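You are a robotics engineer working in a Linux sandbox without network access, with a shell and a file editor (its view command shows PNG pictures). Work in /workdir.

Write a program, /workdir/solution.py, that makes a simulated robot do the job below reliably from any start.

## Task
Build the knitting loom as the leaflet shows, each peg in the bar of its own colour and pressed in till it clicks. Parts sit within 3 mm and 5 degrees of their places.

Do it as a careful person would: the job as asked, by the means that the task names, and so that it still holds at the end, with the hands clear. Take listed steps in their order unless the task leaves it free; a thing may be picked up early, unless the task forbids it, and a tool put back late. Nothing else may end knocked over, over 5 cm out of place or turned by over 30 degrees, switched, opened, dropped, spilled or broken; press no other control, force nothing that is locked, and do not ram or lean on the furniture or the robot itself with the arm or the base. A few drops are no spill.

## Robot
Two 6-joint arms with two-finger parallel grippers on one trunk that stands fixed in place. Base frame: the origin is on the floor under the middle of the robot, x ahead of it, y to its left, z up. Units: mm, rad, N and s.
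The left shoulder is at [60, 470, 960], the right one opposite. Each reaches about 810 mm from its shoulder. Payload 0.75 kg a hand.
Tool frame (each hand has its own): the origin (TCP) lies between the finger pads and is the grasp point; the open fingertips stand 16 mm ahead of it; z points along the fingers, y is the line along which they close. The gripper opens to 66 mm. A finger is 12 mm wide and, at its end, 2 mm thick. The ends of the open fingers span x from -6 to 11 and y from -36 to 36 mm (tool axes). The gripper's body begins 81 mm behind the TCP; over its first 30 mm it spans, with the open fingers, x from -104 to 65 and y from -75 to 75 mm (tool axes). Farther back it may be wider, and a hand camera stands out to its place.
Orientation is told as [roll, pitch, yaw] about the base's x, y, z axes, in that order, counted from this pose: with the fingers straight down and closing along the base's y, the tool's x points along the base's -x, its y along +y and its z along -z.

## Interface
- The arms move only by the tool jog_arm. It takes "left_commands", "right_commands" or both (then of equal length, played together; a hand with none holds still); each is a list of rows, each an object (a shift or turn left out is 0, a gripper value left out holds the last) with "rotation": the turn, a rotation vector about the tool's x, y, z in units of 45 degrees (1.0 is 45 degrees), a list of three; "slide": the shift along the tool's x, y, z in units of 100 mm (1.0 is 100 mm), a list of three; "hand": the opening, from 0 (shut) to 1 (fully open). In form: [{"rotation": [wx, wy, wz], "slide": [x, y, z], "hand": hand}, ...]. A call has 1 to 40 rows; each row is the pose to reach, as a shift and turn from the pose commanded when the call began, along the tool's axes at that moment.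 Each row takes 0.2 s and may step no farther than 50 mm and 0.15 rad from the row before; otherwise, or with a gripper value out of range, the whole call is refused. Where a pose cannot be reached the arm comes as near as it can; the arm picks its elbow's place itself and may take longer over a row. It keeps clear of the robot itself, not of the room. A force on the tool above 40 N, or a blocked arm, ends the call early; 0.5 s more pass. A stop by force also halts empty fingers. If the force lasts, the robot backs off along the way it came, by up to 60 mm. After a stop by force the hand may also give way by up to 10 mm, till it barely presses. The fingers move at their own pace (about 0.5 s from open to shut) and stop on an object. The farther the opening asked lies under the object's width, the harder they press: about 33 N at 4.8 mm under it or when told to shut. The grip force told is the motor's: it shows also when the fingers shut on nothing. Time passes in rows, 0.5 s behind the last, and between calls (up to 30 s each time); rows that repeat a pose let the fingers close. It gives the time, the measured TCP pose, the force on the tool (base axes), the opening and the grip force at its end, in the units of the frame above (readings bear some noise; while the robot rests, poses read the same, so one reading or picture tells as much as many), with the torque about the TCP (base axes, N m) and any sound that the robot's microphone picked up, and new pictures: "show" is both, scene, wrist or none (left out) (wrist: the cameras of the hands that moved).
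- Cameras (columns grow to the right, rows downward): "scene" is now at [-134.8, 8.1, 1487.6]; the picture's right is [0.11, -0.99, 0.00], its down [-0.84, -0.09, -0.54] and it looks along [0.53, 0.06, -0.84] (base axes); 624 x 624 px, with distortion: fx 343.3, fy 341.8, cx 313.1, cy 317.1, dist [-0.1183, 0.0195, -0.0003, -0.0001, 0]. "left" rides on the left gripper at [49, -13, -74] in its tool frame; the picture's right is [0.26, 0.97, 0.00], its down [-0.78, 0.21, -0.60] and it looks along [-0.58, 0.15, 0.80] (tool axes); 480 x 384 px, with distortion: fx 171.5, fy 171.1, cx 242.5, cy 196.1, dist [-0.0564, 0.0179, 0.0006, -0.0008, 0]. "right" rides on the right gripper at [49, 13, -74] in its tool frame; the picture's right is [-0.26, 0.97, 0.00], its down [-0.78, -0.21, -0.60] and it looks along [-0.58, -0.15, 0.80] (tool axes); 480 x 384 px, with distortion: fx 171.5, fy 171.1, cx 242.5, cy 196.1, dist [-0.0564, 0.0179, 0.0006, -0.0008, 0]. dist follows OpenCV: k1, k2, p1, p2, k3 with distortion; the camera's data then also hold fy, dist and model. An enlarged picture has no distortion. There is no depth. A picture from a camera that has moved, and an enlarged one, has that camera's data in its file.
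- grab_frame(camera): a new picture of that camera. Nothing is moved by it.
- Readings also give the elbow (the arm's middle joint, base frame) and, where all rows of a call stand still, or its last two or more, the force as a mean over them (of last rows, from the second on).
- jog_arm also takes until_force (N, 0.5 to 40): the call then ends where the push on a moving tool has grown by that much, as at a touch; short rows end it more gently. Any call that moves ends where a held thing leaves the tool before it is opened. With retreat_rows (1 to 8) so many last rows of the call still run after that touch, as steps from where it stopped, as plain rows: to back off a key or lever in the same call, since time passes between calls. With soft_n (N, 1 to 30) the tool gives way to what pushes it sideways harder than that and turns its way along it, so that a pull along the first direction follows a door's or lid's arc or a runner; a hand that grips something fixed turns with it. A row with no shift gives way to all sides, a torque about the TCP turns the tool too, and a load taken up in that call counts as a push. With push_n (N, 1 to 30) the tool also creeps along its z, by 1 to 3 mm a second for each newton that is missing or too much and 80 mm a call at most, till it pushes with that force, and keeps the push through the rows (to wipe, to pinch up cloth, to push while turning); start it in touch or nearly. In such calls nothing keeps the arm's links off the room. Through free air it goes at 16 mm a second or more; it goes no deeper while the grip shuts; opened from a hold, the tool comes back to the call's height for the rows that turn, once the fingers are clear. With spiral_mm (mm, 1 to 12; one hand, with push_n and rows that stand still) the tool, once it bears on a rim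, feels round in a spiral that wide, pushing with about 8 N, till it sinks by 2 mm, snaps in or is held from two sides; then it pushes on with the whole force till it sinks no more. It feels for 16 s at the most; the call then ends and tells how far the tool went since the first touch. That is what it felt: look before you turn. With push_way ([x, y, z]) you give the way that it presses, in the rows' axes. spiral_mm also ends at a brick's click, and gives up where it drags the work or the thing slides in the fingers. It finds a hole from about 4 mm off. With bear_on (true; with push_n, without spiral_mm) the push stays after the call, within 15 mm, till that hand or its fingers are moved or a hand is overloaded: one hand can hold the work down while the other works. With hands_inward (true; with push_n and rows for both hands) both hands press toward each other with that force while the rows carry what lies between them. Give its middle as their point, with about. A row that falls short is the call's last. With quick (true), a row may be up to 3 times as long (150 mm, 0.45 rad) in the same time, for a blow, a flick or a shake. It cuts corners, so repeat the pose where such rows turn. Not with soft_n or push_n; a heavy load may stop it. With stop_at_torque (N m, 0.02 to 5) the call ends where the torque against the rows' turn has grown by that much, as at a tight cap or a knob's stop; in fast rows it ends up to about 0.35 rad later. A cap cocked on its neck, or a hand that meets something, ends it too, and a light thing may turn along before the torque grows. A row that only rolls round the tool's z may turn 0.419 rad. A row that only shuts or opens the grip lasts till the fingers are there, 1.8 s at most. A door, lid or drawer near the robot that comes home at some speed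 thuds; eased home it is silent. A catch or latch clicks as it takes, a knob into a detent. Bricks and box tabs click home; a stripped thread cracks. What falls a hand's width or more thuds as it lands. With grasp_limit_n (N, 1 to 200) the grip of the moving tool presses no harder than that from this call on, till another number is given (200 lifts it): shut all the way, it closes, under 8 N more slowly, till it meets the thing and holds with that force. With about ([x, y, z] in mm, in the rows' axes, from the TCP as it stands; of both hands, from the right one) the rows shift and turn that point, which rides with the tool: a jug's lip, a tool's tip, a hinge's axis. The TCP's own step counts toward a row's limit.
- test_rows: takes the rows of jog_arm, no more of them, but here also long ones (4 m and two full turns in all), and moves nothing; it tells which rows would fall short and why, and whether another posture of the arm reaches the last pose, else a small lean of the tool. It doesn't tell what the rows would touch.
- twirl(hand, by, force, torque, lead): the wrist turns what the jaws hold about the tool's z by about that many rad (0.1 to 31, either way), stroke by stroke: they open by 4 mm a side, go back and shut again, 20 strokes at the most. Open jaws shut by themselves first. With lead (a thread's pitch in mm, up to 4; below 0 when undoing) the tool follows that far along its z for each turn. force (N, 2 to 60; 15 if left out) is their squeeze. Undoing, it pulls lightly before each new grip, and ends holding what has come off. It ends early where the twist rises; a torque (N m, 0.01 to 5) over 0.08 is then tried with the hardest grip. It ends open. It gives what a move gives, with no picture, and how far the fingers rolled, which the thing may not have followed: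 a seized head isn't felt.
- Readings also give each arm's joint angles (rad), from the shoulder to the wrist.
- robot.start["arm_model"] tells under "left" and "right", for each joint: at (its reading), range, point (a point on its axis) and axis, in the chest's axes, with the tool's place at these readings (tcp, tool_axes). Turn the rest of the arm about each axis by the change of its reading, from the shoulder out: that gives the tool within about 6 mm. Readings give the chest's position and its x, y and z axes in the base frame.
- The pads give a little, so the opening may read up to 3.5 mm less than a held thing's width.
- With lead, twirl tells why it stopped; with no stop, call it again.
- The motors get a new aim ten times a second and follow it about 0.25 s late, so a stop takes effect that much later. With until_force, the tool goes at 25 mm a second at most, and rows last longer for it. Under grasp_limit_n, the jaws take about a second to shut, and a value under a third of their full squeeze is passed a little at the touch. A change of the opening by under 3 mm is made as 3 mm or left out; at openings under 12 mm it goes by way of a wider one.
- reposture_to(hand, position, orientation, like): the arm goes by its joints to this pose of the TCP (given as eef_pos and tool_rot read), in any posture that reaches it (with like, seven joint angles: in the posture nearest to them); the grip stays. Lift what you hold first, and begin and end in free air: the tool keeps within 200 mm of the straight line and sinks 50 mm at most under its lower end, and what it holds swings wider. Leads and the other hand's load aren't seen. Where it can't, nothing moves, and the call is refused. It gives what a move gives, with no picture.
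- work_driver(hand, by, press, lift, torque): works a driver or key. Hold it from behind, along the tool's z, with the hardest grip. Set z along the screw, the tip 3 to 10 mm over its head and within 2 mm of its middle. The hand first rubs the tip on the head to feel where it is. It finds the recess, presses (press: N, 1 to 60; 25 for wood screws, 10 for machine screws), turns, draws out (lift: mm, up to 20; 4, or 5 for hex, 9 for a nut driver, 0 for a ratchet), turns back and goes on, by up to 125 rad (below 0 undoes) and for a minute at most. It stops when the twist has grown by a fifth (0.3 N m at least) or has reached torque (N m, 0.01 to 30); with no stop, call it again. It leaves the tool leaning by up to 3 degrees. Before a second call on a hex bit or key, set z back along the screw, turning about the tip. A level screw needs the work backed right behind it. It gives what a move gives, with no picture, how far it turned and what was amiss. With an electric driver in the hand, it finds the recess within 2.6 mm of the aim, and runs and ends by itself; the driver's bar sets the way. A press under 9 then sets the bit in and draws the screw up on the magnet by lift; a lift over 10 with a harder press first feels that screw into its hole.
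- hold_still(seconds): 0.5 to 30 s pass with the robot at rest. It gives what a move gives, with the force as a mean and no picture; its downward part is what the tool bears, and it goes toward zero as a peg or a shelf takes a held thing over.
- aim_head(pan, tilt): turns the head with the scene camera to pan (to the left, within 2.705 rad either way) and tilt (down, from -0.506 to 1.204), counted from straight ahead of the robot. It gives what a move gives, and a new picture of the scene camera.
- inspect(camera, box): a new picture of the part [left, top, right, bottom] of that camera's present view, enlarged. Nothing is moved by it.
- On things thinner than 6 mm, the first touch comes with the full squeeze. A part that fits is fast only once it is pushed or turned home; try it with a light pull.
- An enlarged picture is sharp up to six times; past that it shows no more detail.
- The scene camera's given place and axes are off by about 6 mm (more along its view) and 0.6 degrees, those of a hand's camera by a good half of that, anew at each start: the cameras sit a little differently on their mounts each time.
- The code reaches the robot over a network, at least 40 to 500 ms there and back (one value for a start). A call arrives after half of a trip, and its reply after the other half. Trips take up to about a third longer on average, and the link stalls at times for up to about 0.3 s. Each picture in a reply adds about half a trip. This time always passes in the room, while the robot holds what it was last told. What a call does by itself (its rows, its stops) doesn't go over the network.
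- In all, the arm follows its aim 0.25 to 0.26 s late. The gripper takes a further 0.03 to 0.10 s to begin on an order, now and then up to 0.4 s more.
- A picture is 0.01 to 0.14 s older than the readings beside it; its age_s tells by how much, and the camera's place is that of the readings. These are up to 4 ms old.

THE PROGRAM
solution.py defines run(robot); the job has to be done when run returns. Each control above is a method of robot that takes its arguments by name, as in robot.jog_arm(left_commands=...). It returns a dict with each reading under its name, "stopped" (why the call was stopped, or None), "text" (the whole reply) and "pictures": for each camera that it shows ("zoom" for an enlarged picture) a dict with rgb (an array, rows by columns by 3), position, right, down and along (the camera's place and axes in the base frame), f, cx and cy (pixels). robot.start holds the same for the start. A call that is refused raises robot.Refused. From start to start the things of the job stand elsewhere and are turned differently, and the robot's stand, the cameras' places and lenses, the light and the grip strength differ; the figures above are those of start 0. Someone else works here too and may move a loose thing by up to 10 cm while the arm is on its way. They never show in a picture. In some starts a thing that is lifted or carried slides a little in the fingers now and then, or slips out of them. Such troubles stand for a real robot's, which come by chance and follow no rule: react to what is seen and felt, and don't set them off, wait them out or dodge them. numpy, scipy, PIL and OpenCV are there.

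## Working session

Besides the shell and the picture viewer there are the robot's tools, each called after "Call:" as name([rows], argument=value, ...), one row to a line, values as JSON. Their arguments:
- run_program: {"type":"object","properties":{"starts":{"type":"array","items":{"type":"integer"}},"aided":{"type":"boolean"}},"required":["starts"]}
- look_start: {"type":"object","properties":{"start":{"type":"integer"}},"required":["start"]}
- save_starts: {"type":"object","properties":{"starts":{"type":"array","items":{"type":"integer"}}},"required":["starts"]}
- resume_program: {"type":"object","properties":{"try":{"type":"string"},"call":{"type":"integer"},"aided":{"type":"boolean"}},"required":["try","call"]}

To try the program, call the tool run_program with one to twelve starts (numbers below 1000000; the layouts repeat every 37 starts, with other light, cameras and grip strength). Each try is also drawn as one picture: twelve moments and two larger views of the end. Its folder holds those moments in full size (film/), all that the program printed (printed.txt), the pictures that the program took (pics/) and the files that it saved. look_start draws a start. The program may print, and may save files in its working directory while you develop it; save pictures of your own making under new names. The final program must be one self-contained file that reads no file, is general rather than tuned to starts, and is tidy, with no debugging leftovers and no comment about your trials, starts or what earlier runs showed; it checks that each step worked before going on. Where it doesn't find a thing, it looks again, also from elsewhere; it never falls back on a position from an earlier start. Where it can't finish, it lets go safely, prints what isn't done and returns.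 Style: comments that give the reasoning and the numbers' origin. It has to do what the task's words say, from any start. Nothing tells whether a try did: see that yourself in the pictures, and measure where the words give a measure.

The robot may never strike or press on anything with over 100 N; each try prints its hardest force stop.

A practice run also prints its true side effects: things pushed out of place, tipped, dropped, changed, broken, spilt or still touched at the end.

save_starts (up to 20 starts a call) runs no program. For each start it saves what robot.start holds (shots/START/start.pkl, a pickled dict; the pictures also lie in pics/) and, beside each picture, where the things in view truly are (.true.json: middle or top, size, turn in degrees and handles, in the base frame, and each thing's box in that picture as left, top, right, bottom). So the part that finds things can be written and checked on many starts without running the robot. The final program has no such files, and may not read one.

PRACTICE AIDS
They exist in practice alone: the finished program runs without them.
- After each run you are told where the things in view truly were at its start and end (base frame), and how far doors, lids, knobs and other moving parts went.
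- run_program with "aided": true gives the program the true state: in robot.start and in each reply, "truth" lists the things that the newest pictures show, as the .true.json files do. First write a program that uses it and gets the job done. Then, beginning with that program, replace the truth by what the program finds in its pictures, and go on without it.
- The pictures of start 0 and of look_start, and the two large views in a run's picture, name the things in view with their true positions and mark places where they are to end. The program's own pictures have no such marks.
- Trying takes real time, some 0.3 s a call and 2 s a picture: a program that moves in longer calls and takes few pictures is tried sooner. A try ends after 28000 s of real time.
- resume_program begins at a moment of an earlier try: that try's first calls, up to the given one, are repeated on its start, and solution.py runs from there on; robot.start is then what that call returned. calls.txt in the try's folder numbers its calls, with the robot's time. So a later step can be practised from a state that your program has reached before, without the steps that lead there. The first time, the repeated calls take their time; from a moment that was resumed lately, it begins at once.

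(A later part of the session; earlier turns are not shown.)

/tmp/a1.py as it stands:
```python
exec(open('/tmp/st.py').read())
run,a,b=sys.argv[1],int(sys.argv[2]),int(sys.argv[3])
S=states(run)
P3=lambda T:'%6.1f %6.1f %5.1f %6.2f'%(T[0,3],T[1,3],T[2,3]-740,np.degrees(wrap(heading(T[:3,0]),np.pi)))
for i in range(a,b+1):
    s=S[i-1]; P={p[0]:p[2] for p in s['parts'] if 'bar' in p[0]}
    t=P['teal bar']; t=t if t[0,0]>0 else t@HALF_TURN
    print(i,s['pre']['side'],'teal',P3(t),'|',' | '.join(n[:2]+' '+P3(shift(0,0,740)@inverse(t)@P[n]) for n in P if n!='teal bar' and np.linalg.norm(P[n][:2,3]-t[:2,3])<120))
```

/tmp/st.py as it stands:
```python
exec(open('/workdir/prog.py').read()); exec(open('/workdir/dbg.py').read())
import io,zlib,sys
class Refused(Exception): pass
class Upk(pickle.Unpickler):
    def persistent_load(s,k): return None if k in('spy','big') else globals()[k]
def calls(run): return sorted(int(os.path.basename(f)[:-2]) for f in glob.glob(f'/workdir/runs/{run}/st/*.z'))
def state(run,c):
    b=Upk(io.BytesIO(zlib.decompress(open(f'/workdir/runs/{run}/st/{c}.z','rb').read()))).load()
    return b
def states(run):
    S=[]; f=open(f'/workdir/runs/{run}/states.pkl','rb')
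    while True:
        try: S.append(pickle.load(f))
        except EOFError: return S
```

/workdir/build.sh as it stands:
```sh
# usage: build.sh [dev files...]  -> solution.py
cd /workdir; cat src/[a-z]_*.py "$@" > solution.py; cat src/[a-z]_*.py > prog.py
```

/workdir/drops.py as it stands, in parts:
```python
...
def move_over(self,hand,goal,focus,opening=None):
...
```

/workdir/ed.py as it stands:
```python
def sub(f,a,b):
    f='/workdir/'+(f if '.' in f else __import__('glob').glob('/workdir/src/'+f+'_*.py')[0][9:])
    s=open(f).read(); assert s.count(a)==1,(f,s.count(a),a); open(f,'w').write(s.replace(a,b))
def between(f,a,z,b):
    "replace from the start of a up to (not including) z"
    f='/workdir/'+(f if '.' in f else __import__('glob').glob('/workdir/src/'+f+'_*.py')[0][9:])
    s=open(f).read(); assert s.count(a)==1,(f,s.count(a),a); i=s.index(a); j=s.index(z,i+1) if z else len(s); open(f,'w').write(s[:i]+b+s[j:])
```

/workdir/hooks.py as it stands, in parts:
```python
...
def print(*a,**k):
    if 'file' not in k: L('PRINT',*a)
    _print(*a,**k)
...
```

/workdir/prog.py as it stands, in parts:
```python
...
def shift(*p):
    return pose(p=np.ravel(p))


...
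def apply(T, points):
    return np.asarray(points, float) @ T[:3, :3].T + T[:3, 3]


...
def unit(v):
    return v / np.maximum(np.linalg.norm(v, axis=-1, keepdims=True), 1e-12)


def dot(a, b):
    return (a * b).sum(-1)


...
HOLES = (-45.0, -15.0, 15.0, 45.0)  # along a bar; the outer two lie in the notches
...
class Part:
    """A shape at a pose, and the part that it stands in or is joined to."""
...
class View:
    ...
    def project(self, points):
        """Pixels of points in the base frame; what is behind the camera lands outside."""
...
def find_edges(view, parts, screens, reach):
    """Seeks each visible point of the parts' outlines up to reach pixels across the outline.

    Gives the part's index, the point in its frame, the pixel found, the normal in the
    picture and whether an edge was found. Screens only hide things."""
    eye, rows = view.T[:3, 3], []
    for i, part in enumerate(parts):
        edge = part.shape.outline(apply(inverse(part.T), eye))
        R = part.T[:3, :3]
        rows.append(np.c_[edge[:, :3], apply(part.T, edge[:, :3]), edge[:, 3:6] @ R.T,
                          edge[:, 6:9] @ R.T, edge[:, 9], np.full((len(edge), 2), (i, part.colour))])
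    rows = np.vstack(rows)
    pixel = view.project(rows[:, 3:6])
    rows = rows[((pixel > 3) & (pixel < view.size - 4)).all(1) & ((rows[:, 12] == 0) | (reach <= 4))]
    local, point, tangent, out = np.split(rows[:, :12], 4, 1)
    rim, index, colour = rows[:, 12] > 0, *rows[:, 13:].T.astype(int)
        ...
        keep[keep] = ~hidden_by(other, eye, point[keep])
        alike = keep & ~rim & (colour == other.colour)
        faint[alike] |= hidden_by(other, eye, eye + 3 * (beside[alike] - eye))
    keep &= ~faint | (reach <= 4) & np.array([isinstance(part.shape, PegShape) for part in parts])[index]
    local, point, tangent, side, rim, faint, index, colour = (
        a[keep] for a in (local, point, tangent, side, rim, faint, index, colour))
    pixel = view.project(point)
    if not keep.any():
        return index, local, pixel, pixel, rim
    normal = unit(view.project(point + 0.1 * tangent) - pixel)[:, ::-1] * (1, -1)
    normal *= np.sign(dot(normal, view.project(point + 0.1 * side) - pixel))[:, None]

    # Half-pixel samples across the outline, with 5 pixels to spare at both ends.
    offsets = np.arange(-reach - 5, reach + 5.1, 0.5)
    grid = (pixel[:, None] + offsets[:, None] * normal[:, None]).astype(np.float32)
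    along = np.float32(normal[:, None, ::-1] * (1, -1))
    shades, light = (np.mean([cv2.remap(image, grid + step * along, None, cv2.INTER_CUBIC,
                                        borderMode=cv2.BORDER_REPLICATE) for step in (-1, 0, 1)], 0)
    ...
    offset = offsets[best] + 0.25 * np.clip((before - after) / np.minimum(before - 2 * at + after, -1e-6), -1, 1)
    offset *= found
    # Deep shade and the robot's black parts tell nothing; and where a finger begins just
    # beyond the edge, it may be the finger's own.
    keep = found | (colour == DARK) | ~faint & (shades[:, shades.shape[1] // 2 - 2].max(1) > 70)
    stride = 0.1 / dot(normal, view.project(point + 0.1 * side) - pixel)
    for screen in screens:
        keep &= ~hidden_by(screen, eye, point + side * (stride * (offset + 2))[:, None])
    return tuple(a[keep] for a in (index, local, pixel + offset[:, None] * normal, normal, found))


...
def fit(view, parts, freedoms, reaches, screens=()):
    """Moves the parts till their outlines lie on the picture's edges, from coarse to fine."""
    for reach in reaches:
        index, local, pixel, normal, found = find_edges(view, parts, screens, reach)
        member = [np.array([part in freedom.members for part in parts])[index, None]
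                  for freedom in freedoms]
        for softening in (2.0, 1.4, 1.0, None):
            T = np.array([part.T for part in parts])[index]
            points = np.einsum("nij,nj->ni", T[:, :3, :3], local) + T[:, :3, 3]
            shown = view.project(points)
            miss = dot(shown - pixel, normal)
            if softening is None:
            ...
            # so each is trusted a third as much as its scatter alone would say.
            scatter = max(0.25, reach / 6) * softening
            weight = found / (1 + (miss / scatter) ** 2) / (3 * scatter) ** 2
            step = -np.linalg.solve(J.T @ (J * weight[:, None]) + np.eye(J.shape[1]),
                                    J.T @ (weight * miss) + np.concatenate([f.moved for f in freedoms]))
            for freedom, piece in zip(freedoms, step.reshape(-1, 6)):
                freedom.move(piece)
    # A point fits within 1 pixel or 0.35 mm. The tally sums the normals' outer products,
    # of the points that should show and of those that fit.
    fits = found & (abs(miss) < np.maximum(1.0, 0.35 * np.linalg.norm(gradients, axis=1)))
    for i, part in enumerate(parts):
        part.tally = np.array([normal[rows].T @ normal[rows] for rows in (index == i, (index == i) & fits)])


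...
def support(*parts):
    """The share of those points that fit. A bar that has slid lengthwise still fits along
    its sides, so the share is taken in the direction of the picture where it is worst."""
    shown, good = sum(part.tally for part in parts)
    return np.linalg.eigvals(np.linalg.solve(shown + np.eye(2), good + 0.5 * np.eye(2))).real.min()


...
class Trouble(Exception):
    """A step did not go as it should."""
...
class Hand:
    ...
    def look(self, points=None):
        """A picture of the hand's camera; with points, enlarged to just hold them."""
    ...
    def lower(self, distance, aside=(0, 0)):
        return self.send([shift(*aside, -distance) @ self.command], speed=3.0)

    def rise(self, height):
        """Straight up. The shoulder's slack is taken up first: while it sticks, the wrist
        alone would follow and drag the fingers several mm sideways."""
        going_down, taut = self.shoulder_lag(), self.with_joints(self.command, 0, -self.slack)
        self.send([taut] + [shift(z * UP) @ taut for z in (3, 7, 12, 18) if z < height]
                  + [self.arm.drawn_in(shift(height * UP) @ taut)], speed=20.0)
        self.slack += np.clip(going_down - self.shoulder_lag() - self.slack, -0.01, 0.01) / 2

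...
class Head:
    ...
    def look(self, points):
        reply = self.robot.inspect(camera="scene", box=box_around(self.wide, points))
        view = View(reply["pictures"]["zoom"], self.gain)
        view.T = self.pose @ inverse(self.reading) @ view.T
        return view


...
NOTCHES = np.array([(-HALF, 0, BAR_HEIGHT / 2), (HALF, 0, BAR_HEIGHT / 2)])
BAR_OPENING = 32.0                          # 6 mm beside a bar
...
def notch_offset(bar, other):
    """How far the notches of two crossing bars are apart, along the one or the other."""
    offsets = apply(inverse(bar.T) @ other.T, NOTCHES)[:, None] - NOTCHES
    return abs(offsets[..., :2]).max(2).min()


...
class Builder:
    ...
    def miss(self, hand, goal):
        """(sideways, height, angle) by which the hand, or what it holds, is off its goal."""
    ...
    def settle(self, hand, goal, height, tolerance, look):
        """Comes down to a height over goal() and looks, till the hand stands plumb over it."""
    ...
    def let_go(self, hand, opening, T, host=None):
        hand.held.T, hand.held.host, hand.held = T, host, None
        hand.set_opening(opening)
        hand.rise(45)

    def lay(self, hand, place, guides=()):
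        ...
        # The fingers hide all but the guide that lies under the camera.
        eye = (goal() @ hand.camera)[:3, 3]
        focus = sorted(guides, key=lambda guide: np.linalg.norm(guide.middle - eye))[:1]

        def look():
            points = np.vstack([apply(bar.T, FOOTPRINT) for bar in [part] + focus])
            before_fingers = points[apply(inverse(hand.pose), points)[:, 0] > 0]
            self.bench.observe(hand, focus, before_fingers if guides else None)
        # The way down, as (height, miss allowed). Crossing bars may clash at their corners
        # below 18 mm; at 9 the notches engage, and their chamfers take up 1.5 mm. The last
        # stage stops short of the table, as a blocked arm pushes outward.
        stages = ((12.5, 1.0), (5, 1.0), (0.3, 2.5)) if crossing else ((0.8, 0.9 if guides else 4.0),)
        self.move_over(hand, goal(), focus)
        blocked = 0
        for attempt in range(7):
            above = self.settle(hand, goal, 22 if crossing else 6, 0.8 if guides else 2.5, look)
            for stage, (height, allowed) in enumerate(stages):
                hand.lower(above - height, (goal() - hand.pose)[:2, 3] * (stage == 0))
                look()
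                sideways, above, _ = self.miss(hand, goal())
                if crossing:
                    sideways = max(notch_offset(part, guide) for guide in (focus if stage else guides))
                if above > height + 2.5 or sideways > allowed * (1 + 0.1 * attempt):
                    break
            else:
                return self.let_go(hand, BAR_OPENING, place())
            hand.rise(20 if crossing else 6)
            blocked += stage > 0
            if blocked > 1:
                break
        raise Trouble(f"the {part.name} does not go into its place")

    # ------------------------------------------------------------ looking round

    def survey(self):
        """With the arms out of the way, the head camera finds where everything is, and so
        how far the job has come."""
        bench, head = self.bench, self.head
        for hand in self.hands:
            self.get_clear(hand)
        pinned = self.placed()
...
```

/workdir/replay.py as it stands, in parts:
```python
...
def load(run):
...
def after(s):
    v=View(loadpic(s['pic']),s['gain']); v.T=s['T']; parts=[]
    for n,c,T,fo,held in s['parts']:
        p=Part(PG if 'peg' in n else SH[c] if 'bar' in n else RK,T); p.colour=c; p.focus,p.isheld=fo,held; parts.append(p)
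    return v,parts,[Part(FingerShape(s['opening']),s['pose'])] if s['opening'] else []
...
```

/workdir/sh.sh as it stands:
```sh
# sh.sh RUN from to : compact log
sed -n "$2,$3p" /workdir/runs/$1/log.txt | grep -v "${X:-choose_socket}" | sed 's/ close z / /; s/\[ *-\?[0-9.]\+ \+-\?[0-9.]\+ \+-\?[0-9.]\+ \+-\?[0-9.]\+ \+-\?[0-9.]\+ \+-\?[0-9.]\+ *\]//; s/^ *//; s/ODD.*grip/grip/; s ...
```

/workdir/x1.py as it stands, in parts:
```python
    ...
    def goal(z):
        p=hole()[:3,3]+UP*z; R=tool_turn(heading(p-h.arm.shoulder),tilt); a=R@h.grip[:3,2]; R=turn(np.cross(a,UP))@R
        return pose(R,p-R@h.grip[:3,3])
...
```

View /workdir/m.png

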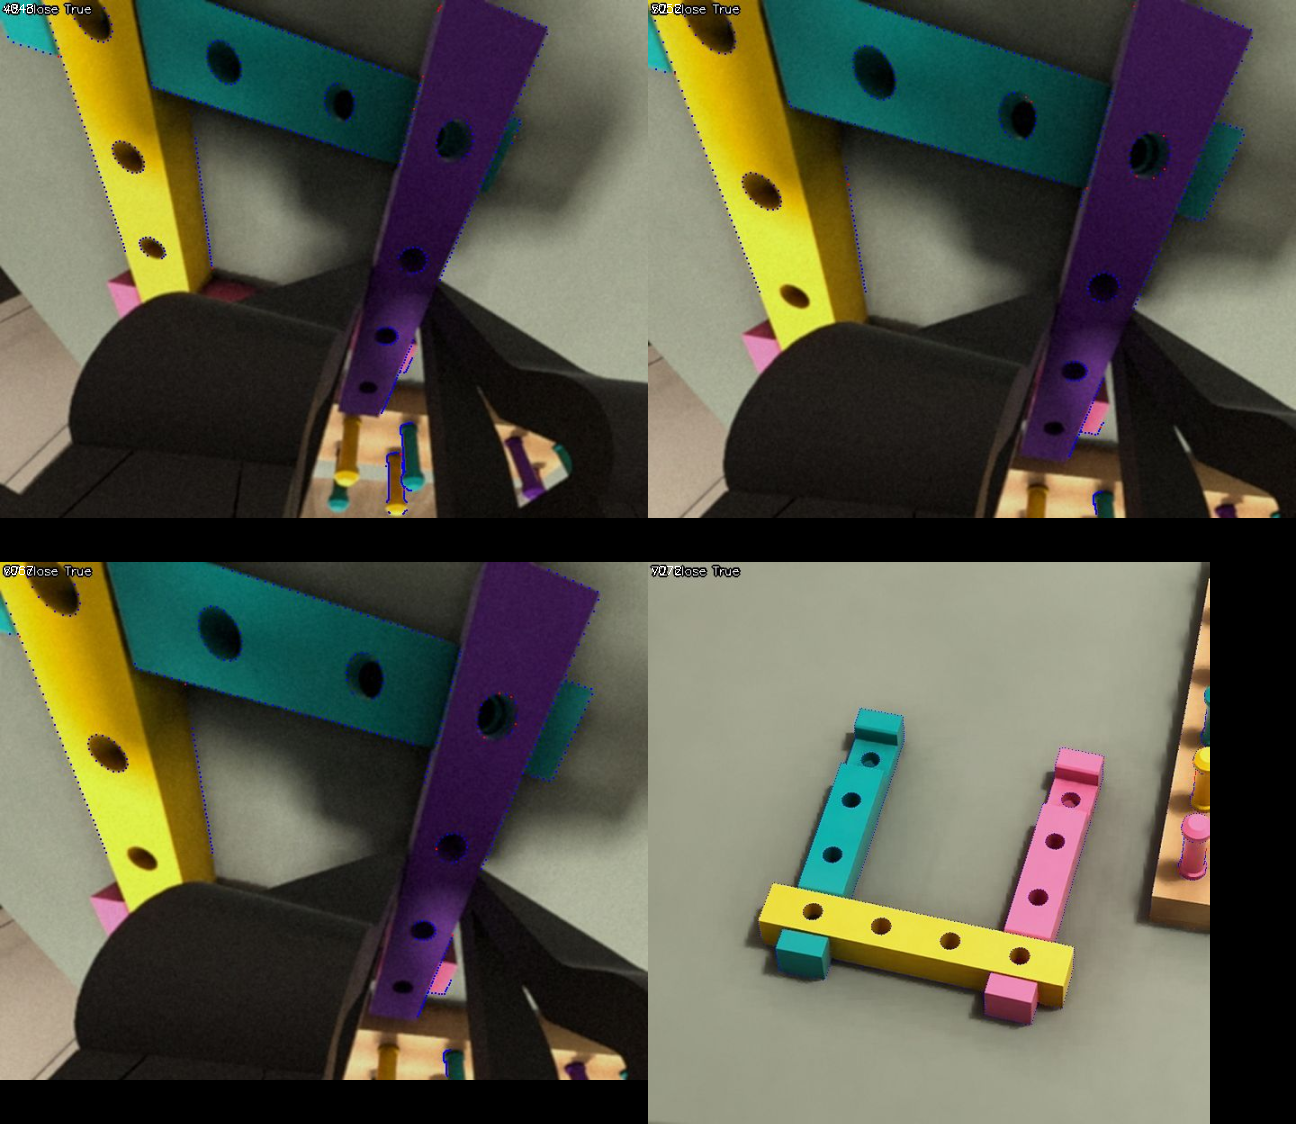

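```bash
cd /workdir && cat > /tmp/a2.py <<'E'
exec(open('/tmp/st.py').read())
rows=[]
for d in sorted(glob.glob('/workdir/runs/03[0-8]_*')):
    run=os.path.basename(d)
    if not os.path.exists(d+'/states.pkl'): continue
    S=states(run); seq=[]
    for i,s in enumerate(S):
        held=[p for p in s['parts'] if p[4]]
        if not held or held[0][0] not in('yellow bar','purple bar') or 'pre' not in s or not s['pre']['side']: seq.append(None); continue
        P={p[0]:p[2] for p in s['parts'] if 'bar' in p[0]}; B=held[0][2]
        ends=[min(apply(P[n],NOTCHES),key=lambda q:np.linalg.norm(q-B[:3,3])) for n in('pink bar','teal bar')]
        mid=np.mean(ends,0); off=(B[:3,3]-mid)[:2]
        if np.linalg.norm(off)>8: seq.append(None); continue
        sh=np.array([60,470*(1 if s['pre']['side']=='left' else -1)]); r=unit(mid[:2]-sh); t=np.array([-r[1],r[0]])
        no=[notch_offset(Part(None,B),Part(None,P[n])) for n in('teal bar','pink bar')]
        seq.append((B[2,3]-740,off@r,off@t,np.linalg.norm(mid[:2]-sh),max(no),i+1,B[:2,3]@r,B[:2,3]@t))
    for a,b,c in zip(seq,seq[1:],seq[2:]+[None]):
        if a and b and 18<a[0]<26 and 9<b[0]<16:
            rows.append((run,a[5],a[1],a[2],b[1],b[2],b[0],a[3],b[4],c[0] if c else -1))
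pickle.dump(rows,open('/tmp/a2.pkl','wb'))
A=np.array([r[2:] for r in rows]); print(len(A))
for k,name in((0,'radial'),(1,'tang')):
    print(name)
    for lo,hi in((-2,-.6),(-.6,-.3),(-.3,0),(0,.3),(.3,.6),(.6,2)):
        m=(A[:,k]>lo)&(A[:,k]<=hi)
        if m.any(): print(lo,hi,m.sum(),'before %.2f after %.2f sd %.2f h %.1f'%(A[m,k].mean(),A[m,k+2].mean(),A[m,k+2].std(),A[m,4].mean()))
print('outcome by offset')
for lo,hi in((0,.5),(.5,.8),(.8,1),(1,1.2),(1.2,1.5),(1.5,2),(2,9)):
    m=(A[:,6]>lo)&(A[:,6]<=hi); print(lo,hi,m.sum(),'in',(m&(A[:,7]<7.5)&(A[:,7]>-1)).sum(),'blocked',(m&(A[:,7]>=7.5)&(A[:,7]<12)).sum(),'rose',(m&(A[:,7]>12)).sum())
E
python3 /tmp/a2.py
```

```text
180
radial
-2 -0.6 9 before -0.71 after -1.38 sd 0.50 h 11.1
-0.6 -0.3 40 before -0.44 after -0.97 sd 0.57 h 11.3
-0.3 0 42 before -0.15 after -0.75 sd 0.46 h 11.5
0 0.3 41 before 0.15 after -0.31 sd 0.51 h 12.0
0.3 0.6 38 before 0.43 after -0.24 sd 0.52 h 12.1
0.6 2 10 before 0.76 after -0.14 sd 0.52 h 12.4
tang
-2 -0.6 10 before -0.72 after 0.08 sd 0.52 h 11.6
-0.6 -0.3 37 before -0.45 after -0.27 sd 0.69 h 11.8
-0.3 0 41 before -0.15 after -0.03 sd 0.41 h 11.8
0 0.3 52 before 0.12 after 0.04 sd 0.46 h 11.6
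0.3 0.6 31 before 0.44 after 0.52 sd 0.33 h 11.8
0.6 2 9 before 0.73 after 0.61 sd 0.31 h 11.9
outcome by offset
0 0.5 19 in 18 blocked 1 rose 0
0.5 0.8 38 in 33 blocked 5 rose 0
0.8 1 25 in 22 blocked 3 rose 0
1 1.2 20 in 4 blocked 3 rose 13
1.2 1.5 23 in 4 blocked 0 rose 19
1.5 2 34 in 3 blocked 3 rose 27
2 9 21 in 0 blocked 0 rose 18
```

```bash
cd /workdir && n=$(grep -n "does not go" runs/038_start117/log.txt | head -1 | cut -d: -f1); echo $n; X="miss\|notch" W=100 sh sh.sh 038_start117 $((n-45)) $((n+4)) | grep -v "^v0.. c.* l OK"; python3 /tmp/a1.py 038_start117 18 42
```

```text
133
survey c101 t171
v033 c104 h wide z OK tealbarb 303:0.89 pinkbarb 211:0.95 yellowbb 319:0.97 purplebb 308:0.98 racka 
v034 c105 h OK tealbarb 297:0.97 pinkbarb 203:0.87 yellowbb 102:0.97 purplebb 7:0.60 racka 540:0.80 
check_bars [1, 2] 2.81 0.21 81.01 156.49 
pick_bar c105 t177 yellow bar
choose_bar_grasp left [ 3. 0. 20.] z[ 0. 0. -1.] y[0. 1. 0.] True strain 0.0 
v035 c108 l wide w OK yellowbb 194:0.99 
v036 c110 l close w OK yellowbb 280:0.95 
v037 c112 l close w OK yellowbb 268:0.95 
seek_held 210:0.94 [ 1.11 0.13 19.1 ] x[-57.3 -0.25 -0.17] z[ 0.17 0.15 -57.3 ] w18.8 
lay c115 t194 left
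v038 c118 l wide w OK tealbarb 239:0.93 yellowbb 211:0.91 grip [ 1.1 0.2 19.1] [ 0. 0. -57.]
PRINT Looking again: the yellow bar does not go into its place.
survey c143 t233
v050 c147 h wide z OK tealbarb 308:0.89 pinkbarb 319:0.94 purplebb 284:0.98 racka 1754:0.83 
v051 c148 h OK tealbarb 296:0.99 pinkbarb 307:0.88 purplebb 7:0.60 racka 448:0.81 
check_bars [1] 4.59 1.79 412.67 155.63 
18 left teal  421.7  183.8  -0.0  17.42 | pi    7.8 -104.7   0.0 -71.68
19 left teal  421.6  183.6  -0.0  17.28 | pi    8.2 -104.5   0.0 -71.54
20 left teal  346.5   97.9  44.1  -8.45 | pi  114.6    5.2 -43.6 -45.81
21 left teal  346.4   96.6   5.9  -8.57 | pi  114.3    6.7  -5.9 -45.69
22 left teal  345.9   97.8   0.2  -8.59 | pi  114.9    5.7   0.2 -45.66 | ye  -59.6  104.1  -0.6 -54.24
23 None teal  347.5   99.0   0.0  -8.08 | pi  113.5    2.6  -0.0 -46.07 | ye  -60.4  102.4  -0.0 -54.66
24 left teal  347.5   99.0   0.0  -8.08 | pi  113.3    2.5  -0.0 -45.94 | ye  -60.4  102.4  -0.0 -54.66
25 left teal  347.5   99.0   0.0  -8.08 | pi  113.4    2.5  -0.0 -46.06 | ye  -60.4  102.4  -0.0 -54.66
26 left teal  347.5   99.0   0.0  -8.08 | pi  113.4    2.4  -0.0 -46.18 | ye  -60.4  102.4  -0.0 -54.66
27 left teal  347.6   98.0   0.0  -8.38 | ye  -61.1  103.0  -0.0 -54.35 | pi    1.6  -87.7  46.9  -0.10
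28 left teal  347.5   98.6   0.0  -8.49 | ye  -61.2  102.3  -0.0 -54.24 | pi    1.2  -92.2   6.5   0.48
29 left teal  347.5   98.6   0.0  -8.52 | ye  -61.2  102.3  -0.0 -54.21 | pi    0.8  -90.3   6.6   0.06
30 left teal  347.5   98.8   0.0  -8.83 | ye  -61.7  101.7  -0.0 -53.90 | pi   -0.3  -90.4   6.4   0.49
31 left teal  347.6   98.9   0.0  -8.85 | ye  -61.9  101.6  -0.0 -53.88 | pi   -0.2  -91.2   5.0  -0.09
32 left teal  347.7   98.9   0.0  -9.04 | ye  -62.3  101.3  -0.0 -53.69 | pi    0.1  -90.7   1.7   0.13
33 None teal  347.4   98.9   0.0  -8.20 | pi   -0.1  -90.0   0.0   0.15 | ye  -60.4  102.3  -0.0 -54.64
34 None teal  347.4   98.9   0.0  -8.22 | pi    0.0  -90.1  -0.0   0.20 | ye  -60.5  102.3  -0.0 -54.58
35 left teal  347.4   98.9   0.0  -8.22 | pi    0.0  -90.1  -0.0   0.20 | ye  -60.2  102.7  -0.0 -55.15
36 left teal  347.4   98.9   0.0  -8.22 | pi    0.0  -90.1  -0.0   0.20 | ye  -60.2  102.7  -0.0 -55.29
37 left teal  347.4   98.9   0.0  -8.22 | pi    0.0  -90.1  -0.0   0.20 | ye  -60.2  102.5  -0.0 -55.44
38 left teal  347.3   99.0   0.0  -8.12 | pi    0.1  -90.1  -0.0   0.21 | ye  -44.8  -43.3  47.0  89.87
39 left teal  347.3   98.6   0.0  -8.28 | pi    0.0  -90.0  -0.0   0.17 | ye  -44.3  -45.3  21.5 -89.97
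40 left teal  347.1   98.6   0.0  -8.33 | pi    0.0  -90.0  -0.0   0.17 | ye  -43.9  -45.0  12.3 -89.93
41 left teal  347.1   99.7   0.0  -9.90 | pi    0.2  -90.0  -0.0   0.26 | ye  -43.2  -48.0  21.3 -88.27
42 left teal  347.1   99.6   0.0  -9.91 | pi    0.2  -90.0  -0.0   0.26 | ye  -45.9  -45.2  22.8 -89.85
```

```bash
cd /workdir && cat > /tmp/a3.py <<'E'
import pickle,numpy as np
rows=pickle.load(open('/tmp/a2.pkl','rb')); last=None
F=[]
for r in rows:
    first=not(last and last[0]==r[0] and r[1]-last[1]<7 and last[9]>7.5); last=r
    F.append(first)
    if 7.5<=r[9]<12: print('blocked',r[0],r[1],'first' if first else '',np.round(r[2:],2))
A=np.array([r[2:] for r in rows]); F=np.array(F)
for lo,hi in((0,.5),(.5,.8),(.8,1),(1,1.2),(1.2,1.5),(1.5,2),(2,9)):
    m=(A[:,6]>lo)&(A[:,6]<=hi)&F; print(lo,hi,m.sum(),'in',(m&(A[:,7]<7.5)&(A[:,7]>-1)).sum(),'blocked',(m&(A[:,7]>=7.5)&(A[:,7]<12)).sum(),'rose',(m&(A[:,7]>12)).sum())
# repeatability of the drift
d=A[:,2:4]-A[:,0:2]; p=[(d[i-1],d[i]) for i in range(1,len(A)) if not F[i]]
p=np.array(p); print(len(p),[np.corrcoef(p[:,0,k],p[:,1,k])[0,1] for k in(0,1)], d.mean(0), d.std(0))
for k in(0,1):
    X=np.c_[np.ones(len(A)),A[:,k],(A[:,5]-520)/100]; c=np.linalg.lstsq(X,A[:,2+k],rcond=None)[0]; print(c,(X@c-A[:,2+k]).std())
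E
python3 /tmp/a3.py
```

```text
blocked 033_start11 67  [ 5.0000e-01  2.3000e-01  1.7000e-01 -5.7000e-01  1.1250e+01  5.3416e+02
  6.5000e-01  9.0200e+00]
blocked 033_start11 73  [-5.0000e-01  9.2000e-01 -1.8000e-01 -1.1000e-01  1.1450e+01  5.3411e+02
  6.4000e-01  9.0500e+00]
blocked 033_start38 63  [-2.9000e-01  3.3000e-01 -9.9000e-01  6.2000e-01  1.1550e+01  4.6672e+02
  1.8000e+00  7.5700e+00]
blocked 033_start44 67 first [-3.300e-01  1.400e-01 -5.400e-01  4.100e-01  1.212e+01  4.844e+02
  1.520e+00  7.680e+00]
blocked 033_start5 58 first [-1.2000e-01 -6.9000e-01  5.0000e-02  6.8000e-01  1.1260e+01  4.7518e+02
  1.1700e+00  8.3000e+00]
blocked 033_start5 62  [ 5.000e-02  9.000e-02 -9.100e-01  4.800e-01  1.253e+01  4.746e+02
  1.890e+00  8.320e+00]
blocked 033_start53 139 first [ 1.0900e+00 -4.8000e-01 -9.0000e-01 -3.5000e-01  1.2810e+01  5.5413e+02
  1.1900e+00  7.9200e+00]
blocked 034_start75 67  [ 6.8000e-01  2.5000e-01  1.0000e-02 -8.0000e-02  1.1540e+01  5.2911e+02
  3.6000e-01  8.5300e+00]
blocked 034_start83 70  [ 4.4000e-01 -2.8000e-01 -5.3000e-01  4.4000e-01  1.3200e+01  5.2489e+02
  8.0000e-01  8.7600e+00]
blocked 038_start114 33 first [-2.0000e-01  7.7000e-01 -5.1000e-01  7.0000e-01  1.2410e+01  4.8446e+02
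  9.0000e-01  8.9100e+00]
blocked 038_start114 41 first [-6.0000e-01  3.6000e-01 -2.6000e-01  6.3000e-01  1.1710e+01  4.8438e+02
  8.0000e-01  8.8000e+00]
blocked 038_start114 53  [ 2.2000e-01 -2.9000e-01 -3.4000e-01 -1.1000e-01  1.2490e+01  4.8305e+02
  5.2000e-01  9.0900e+00]
blocked 038_start114 61  [-4.5000e-01 -2.2000e-01 -4.1000e-01  5.2000e-01  1.2410e+01  4.8268e+02
  1.1000e+00  8.1200e+00]
blocked 038_start117 43  [ 6.6000e-01  1.6000e-01 -4.3000e-01  3.8000e-01  1.2460e+01  4.7007e+02
  6.9000e-01  8.5400e+00]
blocked 038_start117 47  [-2.8000e-01  4.5000e-01  2.0000e-02  6.7000e-01  1.2460e+01  4.7033e+02
  8.3000e-01  8.4900e+00]
0 0.5 11 in 11 blocked 0 rose 0
0.5 0.8 24 in 24 blocked 0 rose 0
0.8 1 14 in 12 blocked 2 rose 0
1 1.2 12 in 0 blocked 2 rose 10
1.2 1.5 12 in 3 blocked 0 rose 9
1.5 2 12 in 2 blocked 1 rose 9
2 9 11 in 0 blocked 0 rose 10
84 [np.float64(0.15941176717295344), np.float64(0.512300633640307)] [-0.58849498  0.09254102] [0.51250383 0.52820414]
[-0.60416108  0.90426686 -0.24044703] 0.5022480673444961
[ 0.04937988  0.54431767 -0.53330514] 0.4632199219741881
```

```bash
cd /workdir && cat replay.py; cat reg.py | head -40; grep -n "yellow" runs/038_start114/log.txt | head -30 | cut -c1-150
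```

```text
import sys,pickle,glob
exec(open('/workdir/prog.py').read()); exec(open('/workdir/dbg.py').read())
SH={c:bar_shape(c) for c in NAMES}; RK=rack_shape(); PG=PegShape()
def load(run):
    d=glob.glob('/workdir/runs/'+run+'*')[0] if not run.startswith('/') else run; S=[]; f=open(d+'/states.pkl','rb')
    while True:
        try: S.append(pickle.load(f))
        except EOFError: break
    calls=[int(l.split()[0]) for l in open(d+'/calls.txt') if l.split()[0].isdigit() and l.split()[3] in('grab_frame','inspect','aim_head')]
    pics=[p for p in sorted(glob.glob(d+'/pics/*.png'),key=lambda p:int(os.path.basename(p).split('_')[0])) if '/000_' not in p]
    m=dict(zip(calls[-len(pics):],pics))
    for s in S: s['pic']=m.get(s['call'])
    return S
def after(s):
    v=View(loadpic(s['pic']),s['gain']); v.T=s['T']; parts=[]
    for n,c,T,fo,held in s['parts']:
        p=Part(PG if 'peg' in n else SH[c] if 'bar' in n else RK,T); p.colour=c; p.focus,p.isheld=fo,held; parts.append(p)
    return v,parts,[Part(FingerShape(s['opening']),s['pose'])] if s['opening'] else []
PAL=np.array([(128,128,128),(160,160,0),(200,120,255),(0,230,230),(200,0,130),(60,110,170),(0,0,0),(255,255,255)],np.uint8)
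def lab(v,sc=1.5): return cv2.resize(PAL[v.labels],None,fx=sc,fy=sc,interpolation=cv2.INTER_NEAREST)
def before(s):
    q=s['pre']; b=Bench(); P=[]
    for n,c,T,h in q['parts']:
        p=Part(PG if 'peg' in n else SH[c] if 'bar' in n else RK,T); p.colour=c; P.append(p)
        if 'peg' in n: b.pegs.append(p)
        elif 'bar' in n: b.bars[c]=p
        else: b.rack=p
    for p,(n,c,T,h) in zip(P,q['parts']): p.host=P[h] if h>=0 else None
    for side,h in zip(('left','right'),q['held']):
        hand=Hand.__new__(Hand); hand.side=side; hand.held=P[h] if h>=0 else None; b.hands.append(hand)
    eye=b.hands[q['side']=='right'] if q['side'] else Head(None)
    eye.__dict__.update({k:(x.copy() if hasattr(x,'copy') else x) for k,x in q['eye'].items()})
    v=View(loadpic(s['pic']),s['gain']); v.T=q['T']
    return b,eye,v,[P[i] for i in q['focus']],q['look']
# regression of match() on recorded pictures: reg.py RUNPREFIX EVERY
exec(open('/workdir/replay.py').read())
from multiprocessing import Pool
cv2.setNumThreads(1)
def one(a):
    run,i,s=a
    b,eye,v,focus,look=before(s); t=time.time(); ok=b.match(eye,v,focus,look); t=time.time()-t
    kind=[('held ' if p is eye.held else '')+p.name.split()[-1]+(' z' if 'zoom' in s['pic'] else ' w') for p in focus]
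    out=[(k,seen(*b.group(p)),support(*b.group(p)),run[-10:],i+1,p.name) for k,p in zip(kind,focus)]
    fp=[]
    if ok:   # the same part pushed 4 mm aside must not pass
        parts=b.standing()+([eye.held] if eye.held else [])
        for k,p in zip(kind,focus):
            T=p.T; p.T=shift(3,3,0)@T; fit(v,parts,[Freedom([p],[.01]*6)],(2,),[eye.fingers()]); fp.append((k,support(p) if seen(p)>=20 else 0)); p.T=T
    return out,fp,t
jobs=[]
for d in sorted(glob.glob('/workdir/runs/'+sys.argv[1]+'*')):
    S=load(d); jobs+=[(d,i,s) for i,s in enumerate(S) if s['pre']['side'] and i%int(sys.argv[2])==0]
R=Pool(2).map(one,jobs)
rows=[r for o,_,_ in R for r in o]; fps=[r for _,f,_ in R for r in f]; print('time',np.mean([t for _,_,t in R]))
for k in sorted({r[0] for r in rows}):
    a=np.array([r[1:3] for r in rows if r[0]==k]); print(k.ljust(12),len(a),'seen',np.percentile(a[:,0],[0,5,50]),'support',np.percentile(a[:,1],[0,2,10,50]),'false',np.percentile([f[1] for f in fps if f[0]==k]+[0],[50,95,100]))
print(*['%s %d %.2f %s:%d %s'%r for r in sorted(rows,key=lambda r:r[2])[:10]],sep='\n')
6:      seek yellow bar True 336.7 166.7 83.7 307:0.38 (1.2s)
9: v001 c6 h wide z OK [-0.1 -0.   2.  -0.1  0.5  0. ] tealbarb 314:0.87 pinkbarb 313:0.92 yellowbb 319:0.95 purplebb 312:0.94 racka 1773:0.85  
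12:pick_bar c6 t8 yellow bar
16: v002 c11 l wide w OK [ 3.7  0.4  0.5 -0.9 -0.6 -2. ] yellowbb 194:0.99  
17: v003 c13 l close w OK [ 3.8  0.3  0.6 -0.9 -0.6 -2. ] yellowbb 194:0.99  
19: v004 c15 l close w OK [ 3.8  0.3  0.5 -0.8 -0.7 -2. ] yellowbb 193:0.98  
24: v005 c21 l wide w OK [ 3.8  0.3  0.5 -0.8 -0.7 -2. ] yellowbb 163:0.98  grip [ 0.3  0.2 16.9] [  0.   0. -57.]
25: v006 c23 l wide w OK [ 3.8  0.3  0.5 -0.8 -0.7 -2. ] yellowbb 163:0.97  grip [ 0.3  0.2 17. ] [  0.   0. -57.]
27: v007 c25 l wide w OK [ 3.8  0.3  0.5 -0.8 -0.7 -2. ] yellowbb 163:0.96  grip [ 0.3  0.2 17. ] [  0.   0. -57.]
30: v008 c30 h wide z OK [-0.2 -0.1  2.1 -0.1  0.6  0.1] tealbarb 314:0.87 pinkbarb 313:0.90 yellowbb 319:0.99 purplebb 312:0.95 racka 1775:0.85  
47: v015 c52 h wide z OK [ 0.  -0.1  1.8 -0.1  0.5  0.1] tealbarb 304:0.96 pinkbarb 314:0.94 yellowbb 320:0.99 purplebb 312:0.94 racka 1774:0.86  
70: v025 c81 h wide z OK [ 0.   0.1  1.8 -0.1  0.6  0.1] tealbarb 304:0.96 pinkbarb 314:0.94 yellowbb 320:0.98 purplebb 313:0.93 racka 1774:0.85  
71: v026 c82 h close z OK [ 0.2  0.1  1.8 -0.1  0.5  0. ] tealbarb 299:0.98 pinkbarb 315:0.97 yellowbb 176:0.97 purplebb 0:0.50 racka 1145:0.82  
73:pick_bar c82 t146 yellow bar
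75: v027 c85 l wide w OK [-0.2 -0.1  1.6  0.1 -0.1 -1.8] yellowbb 169:0.59  
76: v028 c87 l close w OK [-0.2  0.2  1.4  0.1 -0.1 -1.8] yellowbb 161:0.62  
78: v029 c89 l close w OK [-0.3  0.3  1.3  0.  -0.1 -1.8] yellowbb 161:0.62  
82: v030 c95 l wide w OK [ 2.6 -0.5  1.  -1.1 -0.4 -2. ] tealbarb 248:0.96 yellowbb 152:0.49  grip [ 2.5  0.3 18. ] [ -1.   0. -57.]
83: v031 c97 l close z OK [ 2.6 -0.4  0.7 -1.1 -0.3 -2. ] tealbarb 214:0.99 yellowbb 85:0.53  grip [ 2.4  0.4 17.9] [ -0.   0. -57.]
85: v032 c99 l close z OK [ 2.7 -0.4  0.7 -1.1 -0.3 -2. ] tealbarb 214:0.99 yellowbb 73:0.47  grip [ 2.3  0.5 18.1] [ -0.   0. -57.]
87: v033 c101 l close z OK [ 2.6 -0.4  0.8 -1.1 -0.3 -2. ] tealbarb 211:0.99 yellowbb 72:0.48  grip [ 2.3  0.5 18.1] [ -0.   0. -57.]
89: v034 c103 l close z OK [ 2.6 -0.4  1.1 -1.1 -0.3 -2. ] tealbarb 213:0.99 yellowbb 98:0.56  grip [ 2.1  0.5 18.2] [ -0.   0. -57.]
93: v035 c105 l close z OK [ 2.5 -0.2  1.2 -1.1 -0.3 -2. ] tealbarb 211:0.95 yellowbb 100:0.56  grip [ 2.   0.5 18.1] [  0.   0. -57.]
96: v036 c108 l close z NO [ 2.5 -0.2  1.2 -1.1 -0.3 -2. ] tealbarb 214:0.97 yellowbb 74:0.36  grip [ 2.   0.5 18.1] [  0.   0. -57.]
97: v037 c109 l wide w OK [ 3.8 -1.4  0.9 -0.9 -0.2 -1.7] tealbarb 225:0.99 yellowbb 148:0.60  grip [ 2.1  0.4 18.2] [  0.   0. -57.]
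98: v038 c110 l close z OK [ 3.7 -1.4  0.6 -1.  -0.3 -1.7] tealbarb 212:0.99 yellowbb 76:0.40  grip [ 2.1  0.4 18.1] [  0.   0. -57.]
100: v039 c112 l close z NO [ 3.7 -1.4  0.6 -1.  -0.3 -1.7] tealbarb 213:0.97 yellowbb 73:0.39  grip [ 2.1  0.4 18.1] [  0.   0. -57.]
101: v040 c113 l wide w OK [ 3.9 -1.6  0.8 -0.8 -0.3 -1.7] tealbarb 227:0.99 yellowbb 144:0.59  grip [ 2.1  0.4 18.2] [  0.   0. -57.]
102: v041 c114 l close z NO [ 3.9 -1.6  0.8 -0.8 -0.3 -1.7] tealbarb 213:0.99 yellowbb 73:0.39  grip [ 2.1  0.4 18.2] [  0.   0. -57.]
104: v042 c116 l close z OK [ 4.1 -1.7  0.7 -0.9 -0.3 -1.7] tealbarb 214:0.97 yellowbb 94:0.52  grip [ 2.   0.5 18.1] [  1.   0. -57.]
```

```bash
cd /workdir && cat > /tmp/a4.py <<'E'
exec(open('/workdir/replay.py').read())
from multiprocessing import Pool
cv2.setNumThreads(1)
def tallies(v,parts,scr,p):
    index,local,pixel,normal,found=find_edges(v,parts,scr,2)
    m=index==parts.index(p); local,pixel,normal,found=local[m],pixel[m],normal[m],found[m]
    pts=apply(p.T,local); shown=v.project(pts); miss=dot(shown-pixel,normal)
    g=np.stack([dot(v.project(pts+.01*a)-shown,normal)*100 for a in np.eye(3)],1)
    fits=found&(abs(miss)<np.maximum(1,.35*np.linalg.norm(g,axis=1)))
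    rim=(abs(local[:,1])<4.2)&(np.abs(local[:,:1]-np.array(HOLES)).min(1)<4.2)
    out=[]
    for w in(1,.3,.15):
        n=normal*np.sqrt(np.where(rim,w,1))[:,None]; p.tally=np.array([n.T@n,n[fits].T@n[fits]]); out.append(support(p) if len(n)>=20 else np.nan)
    return out
def one(a):
    run,i,s=a
    v,parts,scr=after(s); R=[]
    for p in parts:
        if 'bar' in p.name and (p.focus or not scr) and (p.isheld or all(np.linalg.norm(p.middle-q.middle)>68 for q in parts if q is not p and 'bar' in q.name)):
            kind=('head' if not scr else ('held' if p.isheld else 'hand')+('z' if 'zoom' in s['pic'] else 'w'))
            t=tallies(v,parts,scr,p); T=p.T; f=[]
            for d in(-30,30): p.T=T@shift(d,0,0); f.append(tallies(v,parts,scr,p))
            p.T=T; R.append((kind,run[-12:],i+1,p.name,t,f))
    return R
jobs=[]
for d in sorted(glob.glob('/workdir/runs/033*')+glob.glob('/workdir/runs/038*')):
    S=load(d); jobs+=[(d,i,s) for i,s in enumerate(S) if s['ok'] and i<75 and i%2==0 and s['pic']]
R=[r for x in Pool(2).map(one,jobs) for r in x]
pickle.dump(R,open('/tmp/a4.pkl','wb'))
for k in sorted({r[0] for r in R}):
    t=np.array([r[4] for r in R if r[0]==k and '114' not in r[1]]); f=np.array([x for r in R if r[0]==k for x in r[5]])
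    print(k,len(t),'true pct 0,1,5,50\n',np.nanpercentile(t,[0,1,5,50],axis=0).T,'\n false pass',(f>.4).mean(0))
E
time python3 /tmp/a4.py
```

```text
handw 242 true pct 0,1,5,50
 [[0.58 0.67 0.91 0.98]
 [0.56 0.64 0.89 0.98]
 [0.54 0.62 0.88 0.98]] 
 false pass [0.44 0.16 0.03]
handz 96 true pct 0,1,5,50
 [[0.73 0.75 0.78 0.92]
 [0.71 0.75 0.77 0.91]
 [0.67 0.68 0.75 0.91]] 
 false pass [0.35 0.39 0.4 ]
head 425 true pct 0,1,5,50
 [[0.   0.37 0.83 0.96]
 [0.   0.43 0.81 0.95]
 [0.   0.44 0.8  0.95]] 
 false pass [0.11 0.   0.  ]
heldw 118 true pct 0,1,5,50
 [[0.69 0.78 0.9  0.98]
 [0.67 0.7  0.87 0.97]
 [0.61 0.69 0.81 0.97]] 
 false pass [0.71 0.36 0.17]
heldz 304 true pct 0,1,5,50
 [[0.46 0.48 0.83 0.97]
 [0.38 0.59 0.81 0.96]
 [0.25 0.65 0.76 0.95]] 
 false pass [0.66 0.48 0.35]
real	1m14.839s
user	2m16.172s
sys	0m1.071s
```

```bash
cd /workdir && cp -r src /tmp/src_038 && cat > /tmp/e.py <<'E'
from ed import *
sub('c','''    picture and whether an edge was found. Screens only hide things."""''','''    picture, whether an edge was found and whether it is a hole's. Screens only hide things."""''')
sub('c','return index, local, pixel, pixel, rim\n','return index, local, pixel, pixel, rim, rim\n')
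sub('c','pixel + offset[:, None] * normal, normal, found))','pixel + offset[:, None] * normal, normal, found, rim))')
sub('c','index, local, pixel, normal, found = find_edges','index, local, pixel, normal, found, rim = find_edges')
sub('c','''    # of the points that should show and of those that fit.
''','''    # of the points that should show and of those that fit. Holes count little: three of
    # them still fit a bar that has slid by one hole, and must not outvote its ends.
''')
sub('c','''    for i, part in enumerate(parts):
        part.tally =''','''    normal = normal * np.where(rim, 0.4, 1.0)[:, None]
    for i, part in enumerate(parts):
        part.tally =''')
sub('dbg.py','index,local,pixel,normal,found=find_edges','index,local,pixel,normal,found,_=find_edges')
between('g','        # The way down, as (height, miss allowed).','    # ------------------------------------------------------------ looking round','''        # The way down, as (height, miss allowed). Crossing bars may clash at their corners
        # below 18 mm; at 9 the notches engage, and their chamfers take up 1.5 mm. The last
        # stage stops short of the table, as a blocked arm pushes outward.
        stages = ((12.5, 1.5), (5, 1.2), (0.3, 2.5)) if crossing else ((0.8, 0.9 if guides else 4.0),)
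        # On its way down to the notches the hand drifts 0.7 mm towards its shoulder.
        aim = lambda: shift(0.7 * crossing * unit((goal()[:3, 3] - hand.arm.shoulder) * (1, 1, 0))) @ goal()
        self.move_over(hand, goal(), focus)
        for attempt in range(3 if crossing else 7):
            above = self.settle(hand, aim, 22 if crossing else 6, 0.8 if guides else 2.5, look)
            for stage, (height, allowed) in enumerate(stages):
                hand.lower(above - height, (aim() - hand.pose)[:2, 3] * (stage == 0))
                look()
                sideways, above, _ = self.miss(hand, goal())
                if crossing:
                    sideways = max(notch_offset(part, guide) for guide in (focus if stage else guides))
                if above > height + 2.5 or sideways > allowed * (1 + 0.1 * attempt):
                    break
            else:
                return self.let_go(hand, BAR_OPENING, place())
            hand.rise(20 if crossing else 6)
            if stage > 0:
                break       # the guide that the hand cannot see is not where it should be
        raise Trouble(f"the {part.name} does not go into its place")

''')
E
python3 /tmp/e.py && sh build.sh dbg.py hooks.py drops.py && grep -n "PRINT" runs/038_start113/log.txt runs/038_start124/log.txt | cut -c1-150
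```

```text
runs/038_start113/log.txt:171:PRINT Looking again: cannot make out the teal peg.
runs/038_start113/log.txt:173:PRINT The teal peg has slipped out of the fingers.
runs/038_start113/log.txt:261:PRINT Looking again: cannot make out the pink peg.
runs/038_start113/log.txt:263:PRINT The pink peg has slipped out of the fingers.
runs/038_start113/log.txt:399:PRINT Looking again: the teal peg did not click.
runs/038_start113/log.txt:561:PRINT Looking again: the arm falls short.
runs/038_start113/log.txt:595:PRINT Looking again: the hand does not settle.
runs/038_start113/log.txt:685:PRINT The loom is built: four bars joined and twelve pegs clicked in.
runs/038_start124/log.txt:180:PRINT Looking again: cannot make out the teal peg.
runs/038_start124/log.txt:182:PRINT The teal peg has slipped out of the fingers.
runs/038_start124/log.txt:315:PRINT Looking again: cannot make out the teal peg.
runs/038_start124/log.txt:317:PRINT The teal peg has slipped out of the fingers.
runs/038_start124/log.txt:358:PRINT Looking again: stopped in row 1 (right hand): the force on the tool passed its limit at 40 N (the readings are fro
runs/038_start124/log.txt:441:PRINT Looking again: cannot make out the teal peg.
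runs/038_start124/log.txt:443:PRINT The teal peg has slipped out of the fingers.
runs/038_start124/log.txt:479:PRINT Looking again: the arm falls short.
runs/038_start124/log.txt:489:PRINT Looking again: the hand's camera knows nothing that it sees.
runs/038_start124/log.txt:610:PRINT The loom is built: four bars joined and twelve pegs clicked in.
```

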